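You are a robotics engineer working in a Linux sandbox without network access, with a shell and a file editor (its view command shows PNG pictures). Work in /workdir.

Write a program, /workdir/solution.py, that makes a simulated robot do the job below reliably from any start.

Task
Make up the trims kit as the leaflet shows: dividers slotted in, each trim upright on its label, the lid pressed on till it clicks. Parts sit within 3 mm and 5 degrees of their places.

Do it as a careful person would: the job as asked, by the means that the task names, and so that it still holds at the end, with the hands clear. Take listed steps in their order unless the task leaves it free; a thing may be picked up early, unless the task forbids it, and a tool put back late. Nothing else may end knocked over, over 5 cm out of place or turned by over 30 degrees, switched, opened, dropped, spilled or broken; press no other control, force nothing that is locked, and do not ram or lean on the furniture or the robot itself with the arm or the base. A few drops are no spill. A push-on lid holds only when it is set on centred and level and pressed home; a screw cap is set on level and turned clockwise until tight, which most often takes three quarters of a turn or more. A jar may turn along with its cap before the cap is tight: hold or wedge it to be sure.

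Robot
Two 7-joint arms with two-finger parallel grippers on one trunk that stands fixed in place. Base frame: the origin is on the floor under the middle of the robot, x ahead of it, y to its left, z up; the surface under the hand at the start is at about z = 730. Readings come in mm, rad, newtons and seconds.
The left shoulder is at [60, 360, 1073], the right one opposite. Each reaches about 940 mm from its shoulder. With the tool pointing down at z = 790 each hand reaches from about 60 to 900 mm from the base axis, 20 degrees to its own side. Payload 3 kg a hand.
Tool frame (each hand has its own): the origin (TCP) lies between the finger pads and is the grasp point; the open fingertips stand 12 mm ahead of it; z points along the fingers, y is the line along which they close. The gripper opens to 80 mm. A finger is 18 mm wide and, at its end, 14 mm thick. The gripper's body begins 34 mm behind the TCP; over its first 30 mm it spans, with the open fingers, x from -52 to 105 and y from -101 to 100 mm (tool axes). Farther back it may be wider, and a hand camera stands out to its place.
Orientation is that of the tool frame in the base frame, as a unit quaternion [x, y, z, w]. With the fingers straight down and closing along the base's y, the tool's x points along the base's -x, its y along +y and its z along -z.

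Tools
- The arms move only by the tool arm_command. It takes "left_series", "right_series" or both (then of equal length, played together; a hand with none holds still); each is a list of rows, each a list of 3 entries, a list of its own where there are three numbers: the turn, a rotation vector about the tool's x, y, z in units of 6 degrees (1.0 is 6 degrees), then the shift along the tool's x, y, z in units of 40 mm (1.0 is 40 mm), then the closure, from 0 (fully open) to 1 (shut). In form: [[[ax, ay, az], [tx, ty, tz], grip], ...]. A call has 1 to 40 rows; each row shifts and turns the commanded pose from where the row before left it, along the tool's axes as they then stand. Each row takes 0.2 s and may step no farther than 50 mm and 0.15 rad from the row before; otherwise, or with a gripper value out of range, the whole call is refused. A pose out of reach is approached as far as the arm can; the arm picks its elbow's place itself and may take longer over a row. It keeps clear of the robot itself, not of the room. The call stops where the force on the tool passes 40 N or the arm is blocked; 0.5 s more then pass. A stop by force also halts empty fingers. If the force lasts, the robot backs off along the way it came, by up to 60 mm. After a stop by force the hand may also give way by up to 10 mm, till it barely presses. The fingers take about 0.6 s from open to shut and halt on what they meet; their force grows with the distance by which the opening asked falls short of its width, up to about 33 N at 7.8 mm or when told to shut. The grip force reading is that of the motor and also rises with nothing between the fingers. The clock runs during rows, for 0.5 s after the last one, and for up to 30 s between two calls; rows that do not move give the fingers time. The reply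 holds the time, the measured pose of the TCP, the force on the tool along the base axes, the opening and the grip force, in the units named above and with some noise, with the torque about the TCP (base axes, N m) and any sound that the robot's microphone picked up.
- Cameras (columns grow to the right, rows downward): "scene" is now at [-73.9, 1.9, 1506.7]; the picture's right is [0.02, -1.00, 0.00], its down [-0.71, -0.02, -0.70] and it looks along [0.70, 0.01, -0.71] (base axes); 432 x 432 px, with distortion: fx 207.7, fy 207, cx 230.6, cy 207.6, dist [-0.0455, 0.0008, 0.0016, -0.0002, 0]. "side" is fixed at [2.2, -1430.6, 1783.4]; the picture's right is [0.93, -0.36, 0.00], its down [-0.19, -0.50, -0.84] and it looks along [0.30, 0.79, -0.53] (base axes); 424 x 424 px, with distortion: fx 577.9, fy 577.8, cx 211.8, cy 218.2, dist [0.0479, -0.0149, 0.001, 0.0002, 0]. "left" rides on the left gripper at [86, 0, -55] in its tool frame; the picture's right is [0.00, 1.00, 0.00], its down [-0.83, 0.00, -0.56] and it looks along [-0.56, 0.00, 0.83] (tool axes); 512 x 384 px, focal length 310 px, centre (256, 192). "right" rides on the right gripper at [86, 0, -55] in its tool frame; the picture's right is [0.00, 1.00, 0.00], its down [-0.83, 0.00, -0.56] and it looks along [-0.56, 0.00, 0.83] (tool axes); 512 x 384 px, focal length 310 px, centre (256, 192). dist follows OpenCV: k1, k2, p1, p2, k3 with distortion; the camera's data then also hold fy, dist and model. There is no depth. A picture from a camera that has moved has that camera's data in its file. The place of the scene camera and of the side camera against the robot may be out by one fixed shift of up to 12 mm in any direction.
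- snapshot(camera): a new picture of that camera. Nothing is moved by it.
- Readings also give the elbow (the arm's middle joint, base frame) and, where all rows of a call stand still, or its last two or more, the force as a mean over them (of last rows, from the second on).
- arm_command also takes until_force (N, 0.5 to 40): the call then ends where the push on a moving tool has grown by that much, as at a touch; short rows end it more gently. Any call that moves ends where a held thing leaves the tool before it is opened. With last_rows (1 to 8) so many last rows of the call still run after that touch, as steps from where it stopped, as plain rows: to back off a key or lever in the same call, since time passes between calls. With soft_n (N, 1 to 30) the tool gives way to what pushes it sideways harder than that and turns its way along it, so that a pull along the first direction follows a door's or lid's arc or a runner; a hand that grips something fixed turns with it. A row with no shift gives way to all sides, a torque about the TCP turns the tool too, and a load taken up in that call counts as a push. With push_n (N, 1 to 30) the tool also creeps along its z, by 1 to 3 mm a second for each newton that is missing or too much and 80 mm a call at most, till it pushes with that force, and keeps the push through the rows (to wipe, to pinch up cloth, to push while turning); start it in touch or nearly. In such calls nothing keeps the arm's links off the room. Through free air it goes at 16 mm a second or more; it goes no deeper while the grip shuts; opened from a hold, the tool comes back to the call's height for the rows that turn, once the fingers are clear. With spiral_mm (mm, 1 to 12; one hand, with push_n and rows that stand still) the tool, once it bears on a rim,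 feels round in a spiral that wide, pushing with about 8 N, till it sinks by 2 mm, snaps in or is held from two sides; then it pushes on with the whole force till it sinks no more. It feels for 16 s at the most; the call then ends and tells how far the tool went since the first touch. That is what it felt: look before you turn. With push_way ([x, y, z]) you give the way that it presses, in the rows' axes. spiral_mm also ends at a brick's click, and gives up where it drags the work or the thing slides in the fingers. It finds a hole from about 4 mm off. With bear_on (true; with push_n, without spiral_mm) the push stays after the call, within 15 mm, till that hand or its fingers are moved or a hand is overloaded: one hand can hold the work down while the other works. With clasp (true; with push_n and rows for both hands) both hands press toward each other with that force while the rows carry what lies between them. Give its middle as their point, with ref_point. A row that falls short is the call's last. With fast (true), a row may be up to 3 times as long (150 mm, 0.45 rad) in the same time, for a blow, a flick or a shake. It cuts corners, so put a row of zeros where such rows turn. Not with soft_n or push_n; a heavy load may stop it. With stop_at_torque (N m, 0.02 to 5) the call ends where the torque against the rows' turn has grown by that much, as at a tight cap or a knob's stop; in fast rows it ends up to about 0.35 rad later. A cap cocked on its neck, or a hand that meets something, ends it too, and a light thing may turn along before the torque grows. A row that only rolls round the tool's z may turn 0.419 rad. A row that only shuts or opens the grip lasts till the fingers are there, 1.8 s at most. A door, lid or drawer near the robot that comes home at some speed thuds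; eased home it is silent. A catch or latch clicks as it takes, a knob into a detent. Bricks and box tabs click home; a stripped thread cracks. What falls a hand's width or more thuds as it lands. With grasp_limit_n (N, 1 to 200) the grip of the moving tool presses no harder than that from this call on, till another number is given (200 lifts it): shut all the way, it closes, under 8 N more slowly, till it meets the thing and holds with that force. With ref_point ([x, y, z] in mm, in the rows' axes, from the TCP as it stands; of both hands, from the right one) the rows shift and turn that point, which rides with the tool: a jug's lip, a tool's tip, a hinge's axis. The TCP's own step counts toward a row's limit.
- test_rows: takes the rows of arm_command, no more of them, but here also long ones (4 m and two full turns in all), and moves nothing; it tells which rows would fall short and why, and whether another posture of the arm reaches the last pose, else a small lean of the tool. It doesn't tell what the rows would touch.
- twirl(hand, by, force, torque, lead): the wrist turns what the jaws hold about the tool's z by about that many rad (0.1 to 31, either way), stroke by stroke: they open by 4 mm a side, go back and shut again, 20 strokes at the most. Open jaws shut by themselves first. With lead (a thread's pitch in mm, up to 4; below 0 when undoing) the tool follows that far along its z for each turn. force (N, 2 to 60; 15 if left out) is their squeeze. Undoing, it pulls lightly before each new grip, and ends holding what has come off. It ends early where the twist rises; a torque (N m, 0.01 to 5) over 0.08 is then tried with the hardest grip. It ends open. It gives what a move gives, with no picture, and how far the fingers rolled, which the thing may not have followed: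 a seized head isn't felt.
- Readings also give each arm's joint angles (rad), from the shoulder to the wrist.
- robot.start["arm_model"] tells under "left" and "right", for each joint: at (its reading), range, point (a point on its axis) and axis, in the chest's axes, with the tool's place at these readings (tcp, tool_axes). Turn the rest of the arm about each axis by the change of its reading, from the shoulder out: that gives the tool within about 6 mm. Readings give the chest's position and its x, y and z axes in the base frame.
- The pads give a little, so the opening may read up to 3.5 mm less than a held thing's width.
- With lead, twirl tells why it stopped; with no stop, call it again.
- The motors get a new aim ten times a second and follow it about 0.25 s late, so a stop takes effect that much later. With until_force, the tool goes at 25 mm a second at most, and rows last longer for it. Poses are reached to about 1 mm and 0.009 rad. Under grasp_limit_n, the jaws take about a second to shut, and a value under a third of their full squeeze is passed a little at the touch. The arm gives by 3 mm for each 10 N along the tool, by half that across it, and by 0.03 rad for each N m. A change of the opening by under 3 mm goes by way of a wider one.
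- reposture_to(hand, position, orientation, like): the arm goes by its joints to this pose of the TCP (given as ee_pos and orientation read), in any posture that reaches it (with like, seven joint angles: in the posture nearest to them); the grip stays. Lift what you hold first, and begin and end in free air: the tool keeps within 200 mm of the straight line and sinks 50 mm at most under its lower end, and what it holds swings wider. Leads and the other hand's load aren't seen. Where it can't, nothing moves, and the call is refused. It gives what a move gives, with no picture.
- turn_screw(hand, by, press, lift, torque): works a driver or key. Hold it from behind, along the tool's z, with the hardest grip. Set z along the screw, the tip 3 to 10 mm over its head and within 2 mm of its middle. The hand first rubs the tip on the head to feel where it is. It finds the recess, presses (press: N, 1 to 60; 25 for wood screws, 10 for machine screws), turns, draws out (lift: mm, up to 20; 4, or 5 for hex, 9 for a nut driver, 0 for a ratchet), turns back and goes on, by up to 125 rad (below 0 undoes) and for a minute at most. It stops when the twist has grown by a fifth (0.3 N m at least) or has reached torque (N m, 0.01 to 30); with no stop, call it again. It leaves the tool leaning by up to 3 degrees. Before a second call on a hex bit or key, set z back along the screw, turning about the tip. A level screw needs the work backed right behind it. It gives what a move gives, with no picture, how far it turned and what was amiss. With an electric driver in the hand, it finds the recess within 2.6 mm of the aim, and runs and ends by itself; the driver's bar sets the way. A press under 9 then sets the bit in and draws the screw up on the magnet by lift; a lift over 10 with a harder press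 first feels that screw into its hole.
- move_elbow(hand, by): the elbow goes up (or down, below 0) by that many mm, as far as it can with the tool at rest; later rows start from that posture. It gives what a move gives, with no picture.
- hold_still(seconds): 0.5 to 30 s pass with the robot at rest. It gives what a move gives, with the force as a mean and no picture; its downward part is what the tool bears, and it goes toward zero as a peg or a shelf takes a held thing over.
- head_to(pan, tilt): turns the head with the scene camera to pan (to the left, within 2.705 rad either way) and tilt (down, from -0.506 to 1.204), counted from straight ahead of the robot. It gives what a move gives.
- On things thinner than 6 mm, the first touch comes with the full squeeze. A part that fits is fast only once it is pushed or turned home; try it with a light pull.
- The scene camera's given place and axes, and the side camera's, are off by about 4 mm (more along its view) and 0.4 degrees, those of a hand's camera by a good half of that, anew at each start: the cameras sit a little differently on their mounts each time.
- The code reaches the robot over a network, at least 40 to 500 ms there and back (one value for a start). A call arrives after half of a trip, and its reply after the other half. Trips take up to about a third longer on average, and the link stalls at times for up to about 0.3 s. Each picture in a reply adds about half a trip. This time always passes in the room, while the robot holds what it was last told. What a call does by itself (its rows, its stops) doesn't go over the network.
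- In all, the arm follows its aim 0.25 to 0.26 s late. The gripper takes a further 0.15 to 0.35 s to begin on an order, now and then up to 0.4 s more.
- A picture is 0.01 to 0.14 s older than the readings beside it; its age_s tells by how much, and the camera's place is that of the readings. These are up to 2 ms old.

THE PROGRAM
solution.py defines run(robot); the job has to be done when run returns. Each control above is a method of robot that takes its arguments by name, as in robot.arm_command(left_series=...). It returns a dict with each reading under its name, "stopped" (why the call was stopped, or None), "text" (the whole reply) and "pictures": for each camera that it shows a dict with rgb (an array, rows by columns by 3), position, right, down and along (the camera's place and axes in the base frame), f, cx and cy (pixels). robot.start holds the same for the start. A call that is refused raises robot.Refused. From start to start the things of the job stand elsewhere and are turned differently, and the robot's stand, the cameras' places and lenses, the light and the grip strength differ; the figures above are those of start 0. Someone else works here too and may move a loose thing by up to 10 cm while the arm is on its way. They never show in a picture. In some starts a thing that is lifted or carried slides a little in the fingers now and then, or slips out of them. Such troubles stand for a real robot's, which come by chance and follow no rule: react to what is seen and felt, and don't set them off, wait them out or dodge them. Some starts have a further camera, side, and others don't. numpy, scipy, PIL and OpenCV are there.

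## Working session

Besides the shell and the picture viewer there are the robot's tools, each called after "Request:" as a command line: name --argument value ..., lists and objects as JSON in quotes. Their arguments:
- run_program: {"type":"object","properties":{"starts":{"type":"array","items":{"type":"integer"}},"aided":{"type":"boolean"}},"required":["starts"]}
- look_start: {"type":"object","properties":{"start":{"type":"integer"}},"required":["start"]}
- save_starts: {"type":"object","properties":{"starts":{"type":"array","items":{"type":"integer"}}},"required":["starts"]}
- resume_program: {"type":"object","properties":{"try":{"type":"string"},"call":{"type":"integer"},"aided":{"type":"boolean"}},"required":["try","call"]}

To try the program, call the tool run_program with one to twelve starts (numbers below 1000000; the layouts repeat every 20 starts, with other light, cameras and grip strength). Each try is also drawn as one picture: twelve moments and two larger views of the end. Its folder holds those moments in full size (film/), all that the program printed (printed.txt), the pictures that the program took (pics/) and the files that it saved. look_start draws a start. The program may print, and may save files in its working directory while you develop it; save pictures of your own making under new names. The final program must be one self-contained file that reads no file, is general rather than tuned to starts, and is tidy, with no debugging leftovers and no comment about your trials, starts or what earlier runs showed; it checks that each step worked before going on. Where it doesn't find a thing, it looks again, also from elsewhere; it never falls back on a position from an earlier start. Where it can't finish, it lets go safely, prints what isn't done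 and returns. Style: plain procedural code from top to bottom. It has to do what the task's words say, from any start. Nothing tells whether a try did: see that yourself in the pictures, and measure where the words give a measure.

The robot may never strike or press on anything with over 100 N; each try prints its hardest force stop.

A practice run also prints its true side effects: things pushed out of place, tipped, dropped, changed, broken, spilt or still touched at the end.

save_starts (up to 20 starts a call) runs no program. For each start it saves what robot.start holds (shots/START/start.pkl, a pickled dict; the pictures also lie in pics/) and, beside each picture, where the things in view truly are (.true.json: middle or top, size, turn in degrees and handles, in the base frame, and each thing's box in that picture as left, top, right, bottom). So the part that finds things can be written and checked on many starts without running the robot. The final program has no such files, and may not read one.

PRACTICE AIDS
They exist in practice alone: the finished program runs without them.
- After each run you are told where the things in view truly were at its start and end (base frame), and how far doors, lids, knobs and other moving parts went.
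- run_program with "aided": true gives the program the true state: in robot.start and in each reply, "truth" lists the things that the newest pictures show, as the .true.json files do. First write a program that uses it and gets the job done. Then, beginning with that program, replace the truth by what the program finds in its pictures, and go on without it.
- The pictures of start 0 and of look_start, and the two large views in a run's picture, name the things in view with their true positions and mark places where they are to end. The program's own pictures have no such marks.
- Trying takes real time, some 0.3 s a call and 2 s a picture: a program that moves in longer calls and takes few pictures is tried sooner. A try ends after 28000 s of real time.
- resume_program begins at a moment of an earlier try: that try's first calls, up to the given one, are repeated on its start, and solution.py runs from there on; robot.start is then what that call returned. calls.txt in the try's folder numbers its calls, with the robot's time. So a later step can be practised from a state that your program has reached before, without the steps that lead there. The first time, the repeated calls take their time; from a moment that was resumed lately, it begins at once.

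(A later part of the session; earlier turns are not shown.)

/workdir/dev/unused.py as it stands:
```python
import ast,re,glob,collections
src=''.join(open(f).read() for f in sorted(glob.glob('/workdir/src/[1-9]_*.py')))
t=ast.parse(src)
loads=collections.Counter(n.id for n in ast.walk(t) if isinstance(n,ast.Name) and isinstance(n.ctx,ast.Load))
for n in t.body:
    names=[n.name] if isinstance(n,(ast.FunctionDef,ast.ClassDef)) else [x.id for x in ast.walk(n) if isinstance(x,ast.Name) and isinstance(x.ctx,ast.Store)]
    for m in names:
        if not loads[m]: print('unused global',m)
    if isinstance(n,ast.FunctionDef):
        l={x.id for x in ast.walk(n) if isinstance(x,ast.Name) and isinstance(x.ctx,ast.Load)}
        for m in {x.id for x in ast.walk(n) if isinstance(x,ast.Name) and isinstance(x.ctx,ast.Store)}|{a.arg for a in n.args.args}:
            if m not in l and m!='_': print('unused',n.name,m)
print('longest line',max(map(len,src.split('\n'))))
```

```bash
cd /workdir && ls runs | tail -8 && for d in runs/053_start*; do echo == $d; ls $d; grep -E "inspected|FORCED|EMUL|PRINT" $d/log.txt | cut -c1-260; done
```

```text
051_start180
051_start184
051_start188
051_start201
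052_start188
052_start195
053_start189
053_start195
== runs/053_start189
calls.txt
film
film.png
log.txt
pics
printed.txt
solution.py
v001.pkl
v002.pkl
v003.pkl
v004.pkl
v005.pkl
v006.pkl
v007.pkl
v008.pkl
v009.pkl
v010.pkl
v011.pkl
v012.pkl
v013.pkl
v014.pkl
v015.pkl
v016.pkl
v017.pkl
v018.pkl
v019.pkl
v020.pkl
v021.pkl
v022.pkl
v023.pkl
v024.pkl
v025.pkl
v026.pkl
v027.pkl
v028.pkl
v029.pkl
v030.pkl
v031.pkl
v032.pkl
v033.pkl
v034.pkl
v035.pkl
v036.pkl
v037.pkl
v038.pkl
v039.pkl
v040.pkl
v041.pkl
v042.pkl
v043.pkl
v044.pkl
v045.pkl
v046.pkl
v047.pkl
v048.pkl
v049.pkl
v050.pkl
v051.pkl
v052.pkl
v053.pkl
v054.pkl
v055.pkl
v056.pkl
v057.pkl
v058.pkl
v059.pkl
v060.pkl
v061.pkl
v062.pkl
v063.pkl
v064.pkl
v065.pkl
v066.pkl
v067.pkl
v068.pkl
v069.pkl
v070.pkl
v071.pkl
v072.pkl
v073.pkl
v074.pkl
v075.pkl
v076.pkl
v077.pkl
v078.pkl
v079.pkl
v080.pkl
v081.pkl
v082.pkl
v083.pkl
v084.pkl
v085.pkl
v086.pkl
v087.pkl
v088.pkl
v089.pkl
v090.pkl
v091.pkl
v092.pkl
v093.pkl
v094.pkl
v095.pkl
v096.pkl
v097.pkl
v098.pkl
v099.pkl
v100.pkl
v101.pkl
v102.pkl
v103.pkl
v104.pkl
v105.pkl
v106.pkl
  104   FORCED right
  119   inspected 21 SEEN [0. 0. 0.] pitch 0.0 ['e0.82 t0.62', 'e0.82 t0.62', 'e0.82 t0.62', 'e0.82 t0.62', 'e0.82 t0.62'] ERR [-0.1 -0.3 -0.6] tilt 0 yaw -180.0
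  119  PRINT forced look; trying again
  160   EMULATED SLIP row 15 of 24 [660.1  13.4 884.5]
  161  PRINT the short divider slipped out of the fingers; trying again
  175  PRINT no hand can get at the short divider; trying again
  203  PRINT no hand can get at the short divider; trying again
  223  PRINT no hand can get at the short divider; trying again
  243  PRINT no hand can get at the short divider; trying again
  262  PRINT no hand can get at the short divider; trying again
  300   EMULATED SLIP row 15 of 28 [611.8 -40.8 884.5]
  301  PRINT the short divider slipped out of the fingers; trying again
  369   FORCED left
  383   inspected 44 SEEN [0. 0. 0.] pitch -0.1 ['e0.84 t0.66', 'e0.85 t0.66', 'e0.84 t0.66', 'e0.84 t0.66', 'e0.85 t0.66'] ERR [-0.5 -0.1  0.9] tilt 0 yaw 180.0
  383  PRINT forced look; trying again
  497   EMULATED SLIP row 14 of 26 [559.1   8.3 883.9]
  499  PRINT the short divider slipped out of the fingers; trying again
  536   FORCED right
  549   inspected 54 SEEN [0. 0. 0.] pitch -0.3 ['e0.84 t0.61', 'e0.84 t0.61', 'e0.84 t0.61', 'e0.84 t0.61', 'e0.84 t0.61'] ERR [-0.8 -0.2 -0. ] tilt 0 yaw -180.0
  549  PRINT forced look; trying again
  612  PRINT no hand can get at the short divider; trying again
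  740  PRINT the short divider is nowhere to be seen; trying again
  873  PRINT the short divider is nowhere to be seen; trying again
== runs/053_start195
calls.txt
film
film.png
log.txt
pics
printed.txt
solution.py
v001.pkl
v002.pkl
v003.pkl
v004.pkl
v005.pkl
v006.pkl
v007.pkl
v008.pkl
v009.pkl
v010.pkl
v011.pkl
v012.pkl
v013.pkl
v014.pkl
v015.pkl
v016.pkl
v017.pkl
v018.pkl
v019.pkl
v020.pkl
v021.pkl
v022.pkl
v023.pkl
v024.pkl
v025.pkl
v026.pkl
v027.pkl
v028.pkl
v029.pkl
v030.pkl
v031.pkl
v032.pkl
v033.pkl
v034.pkl
v035.pkl
v036.pkl
v037.pkl
v038.pkl
v039.pkl
v040.pkl
v041.pkl
v042.pkl
v043.pkl
  117   FORCED right
  129   inspected 21 SEEN [0. 0. 0.] pitch 0.2 ['e0.72 t0.60', 'e0.72 t0.60', 'e0.72 t0.60', 'e0.72 t0.60', 'e0.72 t0.60'] ERR [-0.2  0.4  0.8] tilt 0 yaw -180.0
  129  PRINT forced look; trying again
  172   EMULATED SLIP row 13 of 25 [ 437.3 -147.4  884.4]
  173  PRINT the short divider slipped out of the fingers; trying again
  258   FORCED left
  272   inspected 28 SEEN [ 1.2  0.  -1.9] pitch -0.3 ['e0.73 t0.61', 'e0.73 t0.61', 'e0.73 t0.61', 'e0.73 t0.61', 'e0.73 t0.61'] ERR [-0.4 -0.2  1.1] tilt 1 yaw 0.0
  272  PRINT forced look; trying again
  323   EMULATED SLIP row 10 of 29 [ 566.8 -313.8  883.8]
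  324  PRINT the short divider slipped out of the fingers; trying again
  396   FORCED left
  410   inspected 35 SEEN [0. 0. 0.] pitch 0.4 ['e0.64 t0.60', 'e0.66 t0.60', 'e0.64 t0.60', 'e0.65 t0.61', 'e0.66 t0.60'] ERR [-0.   0.7  0.4] tilt 1 yaw 0.0
  410  PRINT forced look; trying again
  460   EMULATED SLIP row 15 of 43 [ 600.4 -201.   884.4]
  462  PRINT the short divider slipped out of the fingers; trying again
  538   FORCED left
  551   inspected 42 SEEN [0. 0. 0.] pitch 0.3 ['e0.80 t0.56', 'e0.79 t0.56', 'e0.80 t0.56', 'e0.79 t0.56', 'e0.80 t0.56'] ERR [-0.  -0.2  1.1] tilt 0 yaw 0.0
  551  PRINT forced look; trying again
```

```bash
cd /workdir && cat build.sh && wc -l src/* && cat src/6_job.py
```

```text
#!/bin/sh
cd /workdir
if [ "$1" = final ]; then cat src/[1-9]_*.py > solution.py
elif [ -n "$1" ]; then cat src/[1-9]_*.py src/z_dev.py dev/harness.py "$1" > solution.py
else cat src/[1-9]_*.py src/z_dev.py > solution.py; fi
python3 -m py_compile solution.py && wc -l solution.py
   167 src/1_motion.py
   182 src/2_vision.py
   385 src/3_models.py
   380 src/4_room.py
   212 src/5_handling.py
   593 src/6_job.py
   101 src/z_dev.py
  2020 total


# ---------------------------------------------------------------- the case

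def case_in_reach(job, offset, spare):
    """Whether, with the case shifted so, some hand reaches every cell, and the hand by the rack every slot."""
    def reaches(hand, x, y, spare):
        p = in_case(job, x, y, DIVIDER_TOP) + offset
        return within_reach(hand, p, attitude(easy_yaw(hand, p)), spare)

    return (all(reaches(nearest_hand(job.lid), x, y, spare) for x in SLOTS for y in (-15, 15))
            and all(any(reaches(hand, x, y, spare) for hand in HANDS) for x in CELL_X for y in (-CELL_Y, CELL_Y)))


def rim_grasps(job, case):
    places = [(x, y, 0) for x in (-91, -30, 30, 91) for y in (-67.5, 67.5)] + [(x, y, 90) for x in (-123.5, 123.5) for y in (-33, 33)]
    return [option(in_case(job, x, y, RIM + TIP - 5.5), case.R @ turned(Z, yaw + half_turn) @ DOWN, 18.0, np.hypot(x, y) / 8)
            for x, y, yaw in places for half_turn in (0, 180)]


def slide_case(job, clear_of=None):
    """Slide the case by its rim, the shortest free way, to where all of it is in reach and it is well clear of that thing."""
    case = job.case
    plan = hover_over(job, case, rim_grasps)

    def far_enough(offset):
        return (case_in_reach(job, offset, 18) and within_reach(plan.hand, plan.p + offset, plan.R)
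                and (not clear_of or distance_to(case, clear_of.p - offset) > distance_to(case, clear_of.p) + 35))

    offset = plan and free_shift(case.p + block(-125, 125, -69, 69, -22, -10, 10) @ case.R.T, standing_about(job, case), 8, far_enough)
    if offset is None:
        raise Mishap("there is no free way to slide the case")
    if glide(job, plan.hand, plan.p, plan.R, 5.0, until_force=4):
        set_gap(job, plan.hand, 0)
        if gap_of(job, plan.hand) > 1.5:
            shift(job, plan.hand, offset, 5.0, until_force=9)
            case.p = case.p + (tool(job, plan.hand)[0] - plan.p) * (1, 1, 0)
    set_gap(job, plan.hand, plan.gap)
    shift(job, plan.hand, HOVER * Z)
    if not recognise(job, case, [look(job, plan.hand)]):
        find_again(job, plan.hand, case)
    if not case_in_reach(job, np.zeros(3), 4):
        raise Mishap("the case did not come along")


def pick_up(job, thing, grasps):
    """Take the thing. Where no grasp seems free, see afresh what stands about it, and slide the case if that is in the way."""
    if job.busy and elbow_swing(job, job.busy) > 1.4:
        park(job, job.busy)
    if not case_in_reach(job, np.zeros(3), 4):
        slide_case(job)
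    plan = hover_over(job, thing, grasps)
    if not plan:
        survey(job)
        take_stock(job)
        find_again(job, nearest_hand(thing), thing)
        plan = hover_over(job, thing, grasps)
    if not plan and distance_to(job.case, thing.p) < 130:
        with suppress(Mishap):
            slide_case(job, thing)
        plan = hover_over(job, thing, grasps)
    if not plan:
        thing.lost = True
        raise Mishap(f"no hand can get at the {thing.name}")
    grasp(job, thing, plan)


# ---------------------------------------------------------------- the dividers

MEETING = np.array([540.0, 0.0, 900.0])


def hands_for_slots(job):
    return [hand for hand in HANDS if within_reach(hand, job.case.p, attitude(easy_yaw(hand, job.case.p)))]


def divider_grasps(job, divider):
    """From above; a short one a little off its middle, so that the fingers miss the long one that it crosses."""
    turns = [divider.R @ turned(Z, half_turn) @ DOWN for half_turn in (0, 180)]
    along = 13.5 if divider.slot[1] else 0
    return [option(divider.p + 15 * Z + along * R[:, 0], R, gap, 18 - gap, hands_for_slots(job), direct=True)
            for R in turns for gap in (17.0, 11.0)]


def other_hand(hand):
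    return HANDS[1 - HANDS.index(hand)]


def spans_across(divider, middle, R, roll, cost, givers):
    """Grasps of a dropped divider by its two long edges; one near an end leaves room for the other hand to take it."""
    p = middle - (TIP + 3.5 - 20 * abs(np.sin(roll))) * R[:, 2]
    along, options = np.linalg.norm(middle - divider.p), []
    for gap in 40 * np.cos(roll) + np.array([14, 8]):
        options.append(option(p, R, gap, cost + 200 + 0.3 * along - gap, endwise=True, sink=9.0))
        if 50 < along < 75 and abs(roll) < 0.2:
            options.append(option(p, R, gap, cost + 120 - gap, givers, endwise=True, sink=9.0, to_hand_over=True))
    return options


def pinches_on(divider, middle, R, roll, cost, takers):
    """Grasps of a dropped divider by a long edge; one on the top edge, not too near an end, leads straight to the slot."""
    along, side, options = np.linalg.norm(middle - divider.p), -np.sign(R[:, 2] @ divider.R[:, 2]), []
    for out, gap in product((15, 22), (17.0, 11.0)):
        p = middle + side * 15 * divider.R[:, 2] - (out - 15) * R[:, 2]
        gap += (32.5 - out) * np.tan(abs(roll)) // 2 * 2
        options.append(option(p, R, gap, cost + 200 + 0.3 * along + 2 * out - gap))
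        if side > 0 and along < 0.62 * divider.half[0]:
            options.append(option(p, R, gap, cost + 0.5 * along + 2 * out - gap, takers, direct=True))
    return options


def dropped_grasps(job, divider):
    """Grasps from all sides of a divider that lies anyhow."""
    takers, options = hands_for_slots(job), []
    places = np.r_[13.5, 26, np.arange(divider.half[0] - 13, 35, -13)]
    for quarter, half_turn, roll in product(range(4), (0, 180), range(-30, 31, 10)):
        R = divider.R @ turned(X, 90 * quarter) @ turned(Z, half_turn) @ DOWN @ turned(X, roll)
        grasps, hands = (spans_across, [other_hand(hand) for hand in takers]) if quarter % 2 else (pinches_on, takers)
        for x in np.r_[places, -places] if R[2, 2] < -0.6 else ():
            options += grasps(divider, divider.p + x * divider.R[:, 0], R, np.radians(roll), abs(roll) + 0.3 * tilt_of(-R), hands)
    return options


def ways_to_lay_flat(job, divider, spots):
    """Tool poses that lay the held divider on a spot, or stand it there so aslant that it falls flat."""
    load = job.load
    points, options = hand_points(gap_of(job, load.hand), load), []
    for yaw in range(0, 360, 30):
        R = turned(Z, yaw) @ DOWN @ turned(X, 0 if load.plan.endwise else 26)
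        span = np.outer(np.linspace(-1, 1, 9), R @ load.R[:, 0] * divider.half[0])
        for spot, cost in spots:
            room = min(distance_to(other, spot + span).min() for other in standing_about(job))
            if room > 40 and (spot + span)[:, 0].min() > 335:
                p = np.r_[(spot - R @ load.p)[:2], TABLE + 3 - (points @ R[2]).min()]
                options.append(option(p, R, load.width + 20, cost - min(room, 80), spot=spot))
    return options


def hand_over(job, divider):
    """Hold the spanned divider aslant in front of the robot, for the other hand to take it by its top edge."""
    giver, taker = job.load.hand, other_hand(job.load.hand)
    turns = [turned(X, -45 * SIDE[taker]) @ turned(Z, half_turn) @ job.load.R.T for half_turn in (0, 180)]
    R = min(turns, key=lambda R: R[2, 2])
    travel(job, giver, MEETING - R @ job.load.p, R)
    p, R = tool(job, giver)
    divider.p, divider.R = p + R @ job.load.p, R @ job.load.R
    beyond = (divider.p - p) @ divider.R[:, 0]
    plan = option(divider.p + divider.R @ (np.sign(beyond) * max(80 - abs(beyond), 14), 0, 15), divider.R @ DOWN, 32.0, hand=taker)
    if abs(twist(taker, plan.p, plan.R)) > np.pi / 2:
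        plan.R = plan.R @ turned(Z, 180)
    try:
        glide(job, taker, plan.p - 2 * HOVER * plan.R[:, 2], plan.R, 40.0)
        taken = close_on(job, divider, plan)
    except Mishap:
        glide(job, taker, PARKED[taker], DOWN, 40.0)
        raise
    spot, _ = (free_spots(job, [taker]) or [(job.load.plan.p, 0)])[0]
    taken.plan = option(spot + 25 * Z, attitude(easy_yaw(taker, spot)), plan.gap, hand=taker, direct=True)
    let_go(job, 60)
    job.load = taken
    park(job, giver)
    job.busy = taker


def drag_clear(job, divider):
    """Drag a divider that lies flat, with the fingertips on its face, to where a hand can span it; False if there is no way."""
    others, (length, thickness, height) = in_parts(job), divider.half
    level = attitude(np.arctan2(divider.R[1, 0], divider.R[0, 0]))
    spans = [np.r_[(divider.p + x * level[:, 0])[:2], TABLE + TIP] + hand_points(60) @ level.T for x in (-55, 55)]
    presses = [option(divider.p + x * divider.R[:, 0] + (TIP + 8) * Z, turned(Z, yaw) @ level, 0.0, abs(x) / 3, sink=10.0)
               for x in length * np.linspace(-0.7, 0.7, 7) for yaw in range(0, 360, 10)]
    plan = abs(divider.R[2, 1]) > 0.9 and best_plan(job, presses, HANDS, others)
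    if not plan:
        return False

    def roomy(offset):
        return (offset.any() and within_reach(plan.hand, plan.p + offset, plan.R) and (divider.p + offset)[0] > 330 + length
                and any(all(distance_to(other, span + offset).min() > 8 for other in others) for span in spans))

    face = divider.p + block(-length, length, 0, 0, -height, height, 10) @ divider.R.T + thickness * Z
    in_the_way = [other for other in others if other.name != "board" or face[:, 2].max() < BOARD]
    offset = free_shift(np.r_[face, plan.p - 6 * Z + BODY @ plan.R.T], in_the_way, 1, roomy)
    if offset is None:
        return False
    travel(job, plan.hand, plan.p + HOVER * Z, plan.R)
    set_gap(job, plan.hand, 0)
    glide(job, plan.hand, plan.p - 12 * Z, plan.R, 4.0, until_force=3)
    p, R = tool(job, plan.hand)
    play(job, {plan.hand: [(p, R)] * 3 + line(plan.hand, (p, R), (p + offset, R), 7.0)}, push_n=5)
    divider.p = divider.p + tool(job, plan.hand)[0] - p
    shift(job, plan.hand, HOVER * Z)
    return True


def retrieve(job, divider):
    """One move with a dropped divider; True once a hand holds it, or it has fallen into its slot."""
    find_dropped(job, divider)
    seat, slot = seat_of(job, divider)
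    if np.linalg.norm(divider.p - seat) < 8 and abs(divider.R[:, 1] @ slot[:, 1]) > 0.998 and divider.R[2, 2] > 0:
        return True
    options, from_case = dropped_grasps(job, divider), distance_to(job.case, divider.p)
    plan = best_plan(job, options, HANDS, in_parts(job))
    if not plan and from_case > 8 and drag_clear(job, divider):
        return False
    plan = plan or best_plan(job, options, HANDS, in_parts(job, 3.0))
    if not plan and 8 < from_case < 130:
        slide_case(job, divider)
        return False
    if not plan:
        raise Mishap(f"no hand can get at the {divider.name}")
    travel(job, plan.hand, plan.p - HOVER * plan.R[:, 2], plan.R)
    grasp(job, divider, plan)
    if plan.to_hand_over:
        hand_over(job, divider)
    return True


def side_view(job):
    """A picture of the load, held up in front of the robot, from the other hand."""
    load, viewer = job.load, other_hand(job.load.hand)
    side = SIDE[viewer]
    travel(job, load.hand, MEETING - 100 * side * Y, DOWN)
    try:
        glide(job, viewer, MEETING + (0, 80 * side, 75), turned(X, -40 * side) @ attitude(-side * np.pi / 2), 44.0)
        p, R = tool(job, load.hand)
        return hide(look(job, viewer), [p + corners @ R.T for corners in finger_blocks(load.width, 2.5)])
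    finally:
        glide(job, viewer, PARKED[viewer], DOWN, 44.0)


def inspect_divider(job):
    """See from the side how the divider sits in the fingers. One that has slid far is put back, to be taken afresh."""
    load, views, sides = job.load, [side_view(job)], job.load.thing.sides
    p, R = tool(job, load.hand)
    slips = np.array(list(product(range(-24, 25, 4), [0], range(-12, 33, 4), range(-40, 41, 4))))
    places, turns = p + (load.p + slips[:, :3]) @ R.T, R @ turned(Y, slips[:, 3]) @ load.R
    likeliest = np.argsort(-match(views, sides, places, turns, 2)[0])[:5]
    fit = max((polish(views, sides, (places[i], turns[i]), (2, 0, 2, 0, 2, 0), R) for i in likeliest), key=lambda one: one.edges)
    seen_p, seen_R = R.T @ (fit.p - p), R.T @ fit.R
    slid, tipped = seen_p - load.p, degrees_between(seen_R, load.R)
    if fit.edges < 0.45 or (np.linalg.norm(slid) < 2 and tipped < 2.5):
        return
    taken_from = load.plan.p + load.plan.R @ load.p
    load.plan.R = load.plan.R @ load.R @ seen_R.T
    load.plan.p, load.p, load.R = taken_from - load.plan.R @ seen_p, seen_p, seen_R
    if slid[2] > 9 or tipped > 7:
        put_back(job)


def enter_case(job, p, R):
    """Dip the divider's nearer end into the case, slide it up to its wall and level it; then both ends are in."""
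    load, hand = job.load, job.load.hand
    half_length, along = load.thing.half[0], R @ load.R[:, 0]
    along *= np.sign(along @ (shoulder(hand) - p))
    level = p + (RIM - 8 - CASE_FLOOR) * Z
    pivot = np.r_[(level + R @ load.p + half_length * along)[:2], RIM]
    tip = rotation(np.cross(Z, along) * 11 / half_length)
    dipped, push, play_in_slot = pivot + tip @ (level - pivot), 0.4 + half_length / 60, 1.1

    def gets_to(place, turn, force):
        return any(glide(job, hand, place, turn, 3.0, until_force=force) for _ in range(2))

    glide(job, hand, dipped - 5 * along + 20 * Z, tip @ R)
    near_end_in = gets_to(dipped - 5 * along, tip @ R, 3)
    if (near_end_in and gets_to(dipped + (push + play_in_slot) * along, tip @ R, 12)
            and gets_to(level + (push - 0.3) * along, R, 3)):
        return p + push * along
    shift(job, hand, 30 * Z, 8.0)
    inspect_divider(job)
    raise Mishap(f"the {load.thing.name} caught on the case")


def slot_divider(job, divider):
    """Lower the divider into its slot by feel. One that sticks part way is pressed down, since it would lift the case."""
    x, yaw = divider.slot
    if not job.load and not divider.home:
        if not divider.lost:
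            pick_up(job, divider, divider_grasps)
        elif not retrieve(job, divider):
            return False
    if job.load and not job.load.plan.direct:
        set_down(job, ways_to_lay_flat, [other_hand(hand) for hand in hands_for_slots(job)])
        return False
    seated = False
    if job.load:
        hand = job.load.hand
        p, R = hover_over_case(job, lambda: poses_to_set(job, x, 0, CASE_FLOOR + 20, yaw))
        p = enter_case(job, p, R)
        glide(job, hand, p - 6 * Z, R, 5.0, until_force=9)
        if tool(job, hand)[0][2] > p[2] + 12:
            feel_for_seat(job)
        seated = abs(tool(job, hand)[0][2] - p[2]) < 1.5
    note_slotted(job, divider, True)
    if job.load:
        let_go(job, 12)
    if not seated and not press_divider(job, divider):
        note_slotted(job, divider, False)
        raise Mishap(f"the {divider.name} is not right down in its slot")
    return True


def note_slotted(job, divider, slotted):
    divider.home, divider.lost = slotted, not slotted
    job.case.shape = case_shape([one.slot for one in job.dividers if one.home])


def press_divider(job, divider):
    """Press a divider down near both ends and feel whether its top is then at the right height."""
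    x, yaw = divider.slot
    hand = job.busy if job.busy in hands_for_slots(job) else nearest_hand(job.case)
    for tolerance in (1.5, 1.5, 3.0):
        if not recognise(job, job.case, [look(job, hand)]):
            find_again(job, hand, job.case)
        heights = [fingertips_onto(job, hand, in_case(job, x + along * (yaw == 0), along * (yaw != 0), DIVIDER_TOP), 16, (yaw + 90, yaw - 90))
                   for along in (0.65 * divider.half[0], -0.65 * divider.half[0])]
        shift(job, hand, 45 * Z)
        if np.abs(np.array(heights) - DIVIDER_TOP).max() < tolerance:
            return True
    return False


# ---------------------------------------------------------------- the trims

# The fingers fit a cell only at this angle to its sides, and only down to this height round the widest trims.
CELL_ANGLE = 39.5
LOWEST_TIP = CASE_FLOOR + 28.5


def cell_of(job, trim, z):
    return in_case(job, CELL_X[trim.cell[0]], CELL_Y * trim.cell[1], z)


def cell_turns(job):
    return [job.case.R @ turned(Z, yaw + half_turn) @ DOWN for yaw in (CELL_ANGLE, -CELL_ANGLE) for half_turn in (0, 180)]


def lowest_tip(trim):
    return LOWEST_TIP - (17 - trim.half[0]) * 0.7


def hands_for_cell(job, trim):
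    return [hand for hand in HANDS if any(within_reach(hand, cell_of(job, trim, DIVIDER_TOP), R) for R in cell_turns(job))]


def endwise_grasps(trim):
    """Grasps by the two ends, for a trim that lies alongside something."""
    heading = np.degrees(np.arctan2(trim.R[1, 2], trim.R[0, 2]))
    turns = [turned(Z, heading + quarter) @ DOWN @ turned(Y, slant) for quarter in (90, -90) for slant in range(-45, 46, 15)]
    return [option(trim.p - back * R[:, 2], R, 2 * trim.half[2] + spare, 300 + 0.4 * tilt_of(-R) + back - spare, endwise=True)
            for R in turns for back in (0, 4, 8, 12) for spare in (16, 9)]


def trim_grasps(job, trim):
    """Grasps by the top that can go straight into the cell, and deeper or slanted ones for a stop on the way."""
    radius, _, top = trim.half
    upright = tilt_of(trim.R) < 1
    placers = hands_for_cell(job, trim)
    lap = max(6.5, CASE_FLOOR + 2 * top - lowest_tip(trim))
    axis = trim.R[:, 2]
    frame = turned(Z, 0 if upright else np.degrees(np.arctan2(axis[1], axis[0]))) @ turned(Y, tilt_of(trim.R))
    options = []
    for spin, size, side in product(turned(Z, np.arange(0, 360, 15.0)), (0, 10, 20, 30, 38, 45, 60, 75, 90, 105, 120, 135), (1, -1)):
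        R = frame @ spin @ DOWN @ turned(Y, -side * size)
        if R[2, 2] > -0.6 or abs(R[2, 1]) > (0.4 if tilt_of(trim.R) < 60 else 0.1) or (size, side) == (0, -1):
            continue
        cost = 100 + 100 * (size > 45) + 0.4 * tilt_of(-R) + 0.4 * size + 40 * abs(R[2, 1])
        for gap, cramp in ((2 * radius + 18, 0), (2 * radius + 9, 14)):
            options += [option(trim.p + (top - 11) * (size <= 90) * axis - back * R[:, 2], R, gap, cost + cramp + back ** 2 / 5)
                        for back in range(8 * (size > 90), 17 if upright and size < 40 else 9, 4)]
            if upright and size == 0:
                options.append(option(trim.p + (top - lap + TIP) * Z, R, gap, cramp, placers, direct=True))
    return options + (endwise_grasps(trim) if abs(tilt_of(trim.R) - 90) < 15 else [])


def room_to_raise(job, places, axis):
    """For each place, whether a hand can lean in from the top end of a trim that lies there along that axis."""
    R = attitude(np.arctan2(axis[1], axis[0])) @ turned(Y, 45)
    places = places - 16 * R[:, 2]
    return (np.any([within_reach(hand, places, R, 10) for hand in HANDS], axis=0)
            & (clearance(standing_about(job), BODY, places, np.tile(R, (len(places), 1, 1))) > 10))


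def ways_to_set_down(job, trim, spots):
    """Tool poses that stand the held trim on a spot, or else lay it so that the next grasp can."""
    load = job.load
    slant = 90 if load.plan.endwise else np.degrees(np.arctan2(-load.R[0, 2], -load.R[2, 2]))
    places, options = np.reshape([spot for spot, _ in spots], (-1, 3)), []
    for tilt, extra in ((0, 0), (4, 8), (8, 16), (12, 28), (16, 45), (90, 150), (100, 170), (110, 200), (180, 400)):
        pitch = slant - np.sign(slant) * tilt
        for yaw in range(0, 360, 30) if abs(pitch) < 52 and (tilt <= abs(slant) or tilt % 90 == 0) else ():
            R = turned(Z, yaw) @ DOWN @ turned(Y, -pitch)
            axis = R @ load.R[:, 2]
            height = TABLE + abs(axis[2]) * trim.half[2] + np.hypot(*axis[:2]) * trim.half[0]
            awkward = 40 * axis[0] + 120 * ~room_to_raise(job, places, axis) if tilt >= 90 else [25 * -R[0, 2]] * len(spots)
            options += [option(np.r_[spot[:2], height] - R @ load.p, R, load.width + 20, cost + extra + more, spot=spot)
                        for (spot, cost), more in zip(spots, awkward)]
    return options


def lower_into_cell(job, trim):
    """Stand the held trim on its label; False, with the trim still held, if it sits too badly in the fingers."""
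    load, hand = job.load, job.load.hand
    p, R = hover_over_case(job, lambda: [(cell_of(job, trim, DIVIDER_TOP), R) for R in cell_turns(job)])
    foot = R @ (load.p - trim.half[2] * load.R[:, 2])
    height = max(CASE_FLOOR + 0.7 - foot[2], lowest_tip(trim) + TIP)
    if tilt_of(R @ load.R) > 7 or np.linalg.norm(foot[:2]) > 4 or height + foot[2] > CASE_FLOOR + 11:
        return False
    leeway = 1.0 + 0.7 * (17 - trim.half[0])
    p = np.r_[p[:2] - foot[:2] * min(1.0, leeway / np.linalg.norm(foot[:2])), height]
    steer(job, hand, np.r_[p[:2], max(height, RIM + TIP) + 4], R, until_force=3)
    steer(job, hand, p, R, until_force=3)
    if tool(job, hand)[0][2] + foot[2] > CASE_FLOOR + 12:
        shift(job, hand, 45 * Z, 8.0)
        raise Mishap(f"the {trim.name} met something on the way into its cell")
    trim.home = True
    let_go(job, max(gap_of(job, hand) + 3.3, 2 * trim.half[0] + 1.2 + leeway))
    return True


def off_label(job, trim, views, clearly=0.4):
    """How far the trim stands from the middle of its label, or None if it isn't seen upright in its cell."""
    middle = cell_of(job, trim, CASE_FLOOR + trim.half[2])
    if match(views, trim.in_cell, middle[None], np.eye(3)[None], 0)[2][0] < 0.3:
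        return None
    fit = max((polish(views, trim.in_cell, (middle, np.eye(3)), (loose, loose, 0, 0, 0, 0)) for loose in (1.5, 6, 9)),
              key=lambda one: one.merit)
    return fit.p - middle if fit.edges > clearly and fit.tones > 0.15 else None


def hand_for_cell(job, trim):
    placers = hands_for_cell(job, trim) or [nearest_hand(job.case)]
    return job.busy if job.busy in placers else placers[0]


def look_into_cell(job, trim, wrist=None):
    """Views of the trim's cell: from where the hand is, if it is just above, or with the wrist turned by that much."""
    hand = hand_for_cell(job, trim)
    if wrist is None and np.linalg.norm(tool(job, hand)[0] - cell_of(job, trim, RIM + 45)) < 30:
        views = [look(job, hand)]
    else:
        views = look_at(job, hand, cell_of(job, trim, DIVIDER_TOP), 170, wrist or 0)
    if recognise(job, job.case, views):
        return views
    find_again(job, hand, job.case)
    return []


def centre_on_label(job, trim):
    """Check the trim from above and, while it is off the middle of its label, slide it with a fingertip."""
    off = np.zeros(3)
    for wrist in (0, 0, 90, -90, 45, -45):
        off = off_label(job, trim, look_into_cell(job, trim, wrist if off is None else None))
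        if off is not None and np.linalg.norm(off) < 1.7:
            return True
        if off is not None:
            hand = hand_for_cell(job, trim)
            fingertips_onto(job, hand, cell_of(job, trim, CASE_FLOOR + 2 * trim.half[2]) + off, 2)
            p, R = tool(job, hand)
            play(job, {hand: [(p, R)] * 3 + line(hand, (p, R), (p - off, R), 0.6) + [(p - off, R)] * 2}, push_n=2.5)
            shift(job, hand, (RIM + 45 - p[2]) * Z, 8.0)
    return False


def place_trim(job, trim):
    """One move with the trim: into its cell if it can go straight there, else to a better place."""
    if trim.lost and off_label(job, trim, look_into_cell(job, trim, 0), 0.52) is not None:
        trim.lost, trim.home = False, True
    if not trim.home:
        if not job.load:
            pick_up(job, trim, trim_grasps)
        if not (job.load.plan.direct and lower_into_cell(job, trim)):
            set_down(job, ways_to_set_down, hands_for_cell(job, trim))
            return False
    centre_on_label(job, trim)
    return True


def check_trims(job, case):
    """Look over the filled case, and closely at any trim that seems to be off its label."""
    hand = nearest_hand(case)
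    views = look_at(job, hand, case.p, 230, slant=10)
    if not recognise(job, case, views):
        find_again(job, hand, case)
        return False
    offs = [off_label(job, trim, views) for trim in job.trims]
    for trim, off in zip(job.trims, offs):
        if (off is None or np.linalg.norm(off) > 2) and not centre_on_label(job, trim):
            job.faults.append(f"the {trim.name} does not stand squarely on its label")
    return True


# ---------------------------------------------------------------- the lid

def lid_grasps(job, lid):
    """Across the handle, leaning no more than the reach calls for."""
    options = []
    for half_turn in (0, 180):
        for pitch in range(-28, 29, 4):
            for roll in range(-18, 19, 3):
                R = lid.R @ turned(Z, half_turn) @ DOWN @ turned(Y, pitch) @ turned(X, roll)
                rise = 11.5 + 9 * abs(np.sin(np.radians(pitch))) + 28 * abs(np.sin(np.radians(roll)))
                options.append(option(lid.p + rise * lid.R[:, 2], R, 32.0, 2 * abs(pitch) + 5 * abs(roll)))
    return options


def press_lid_on(job, lid):
    """Set the lid on the rim and press it till it clicks; while it doesn't, lift it and try a little to one side."""
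    if lid.home:
        return True
    if not job.load:
        pick_up(job, lid, lid_grasps)
    hand = job.load.hand
    for x, y in ((0, 0), (4, 0), (-4, 0), (0, 2.5), (0, -2.5), (8, 0), (-8, 0)):
        p, R = hover_over_case(job, lambda: poses_to_set(job, x, y, RIM - 6 + lid.half[2], 0))
        job.clicked = False
        if steer(job, hand, p + 13 * Z, R, until_force=6):
            glide(job, hand, p - 8 * Z, R, 2.0, until_force=6)
        for force in (28, 34):
            if not job.clicked:
                shift(job, hand, -16 * Z, 1.3, until_force=max(1.0, force - job.reply[hand + "_force"][2]))
        if job.clicked:
            lid.home = True
            let_go(job, 40)
            return True
        shift(job, hand, 15 * Z, 4.0)
    put_back(job)
    raise Mishap("the lid does not click on")


# ---------------------------------------------------------------- the whole job

def new_job(robot):
    job = SimpleNamespace(robot=robot, reply=robot.start, grip=dict.fromkeys(HANDS, 0.0), load=None, busy=None, wood={},
                          mount={}, survey=[], lid_views=[], misses=[], faults=[], clicked=False)
    job.case = new_thing("case", (125, 69, 26), case_shape([]), [(0, 26)], supports=(TABLE,), seeds=2000)
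    job.leaflet, job.lid = leaflet_thing(), lid_thing()
    job.dividers = [divider_thing("long divider", 121, SLOTS, (0, 0))] + [divider_thing("short divider", 65, (), (x, 90)) for x in SLOTS]
    job.trims = [trim_thing(name, make, colour, (column, row)) for name, make, colour, column, row in KIT]
    small = sorted(job.trims + [trim_thing(*spare, None) for spare in SPARES], key=lambda trim: -np.hypot(*TONES[trim.colour][2:]))
    job.boards = [board_thing(), board_thing()]
    job.things = [job.case, job.leaflet, job.lid, *job.dividers, *job.boards, *small]
    return job


def persist(job, step, thing):
    """Repeat a step until it says that it is done; False after too many mishaps, with the hand empty."""
    mishaps = 0
    for _ in range(16):
        try:
            if step(job, thing):
                return True
        except (Mishap, job.robot.Refused) as mishap:
            print(f"{mishap}; trying again")
            mishaps += 1
            if mishaps == 6:
                break
    if job.load:
        put_back(job)
    return False


def see_through(job, step, things):
    """Do one step of the leaflet with all its things; any that fail get another turn once the others are out of the way."""
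    left_over = [thing for thing in things if not persist(job, step, thing)]
    return all([persist(job, step, thing) for thing in left_over])


def withdraw(job):
    """Let go of any load and take the hand well clear of the kit."""
    for _ in range(3):
        try:
            if job.load:
                put_back(job)
            if job.busy:
                park(job, job.busy)
        except (Mishap, job.robot.Refused) as mishap:
            print(f"While taking the hand clear: {mishap}")


def run(robot):
    job = new_job(robot)
    try:
        check_cameras(job)
        take_stock(job)
        if (see_through(job, slot_divider, job.dividers[:1]) and see_through(job, slot_divider, job.dividers[1:])
                and see_through(job, place_trim, job.trims[:4]) and see_through(job, place_trim, job.trims[4:])):
            persist(job, check_trims, job.case)
            persist(job, press_lid_on, job.lid)
    except (Mishap, robot.Refused) as mishap:
        print(f"Stopping: {mishap}")
    withdraw(job)
    job.faults += [f"the {thing.name} is not in place" for thing in job.dividers + job.trims + [job.lid] if not thing.home]
    print("Not done: " + "; ".join(job.faults) if job.faults else "The kit is made up and the lid has clicked on.")
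```

```bash
cd /workdir && ./build.sh final && python3 dev/unused.py; cp solution.py backup/final_054.py && cp -r src backup/src_054 && grep -nE "truth|pickle|open\(|z_dev|DEV" solution.py | head; df -h /workdir | tail -1
```

```text
1919 solution.py
unused lid_grasps job
unused global run
longest line 147
/dev/vda        252G  7.3G   74G   9% /
```

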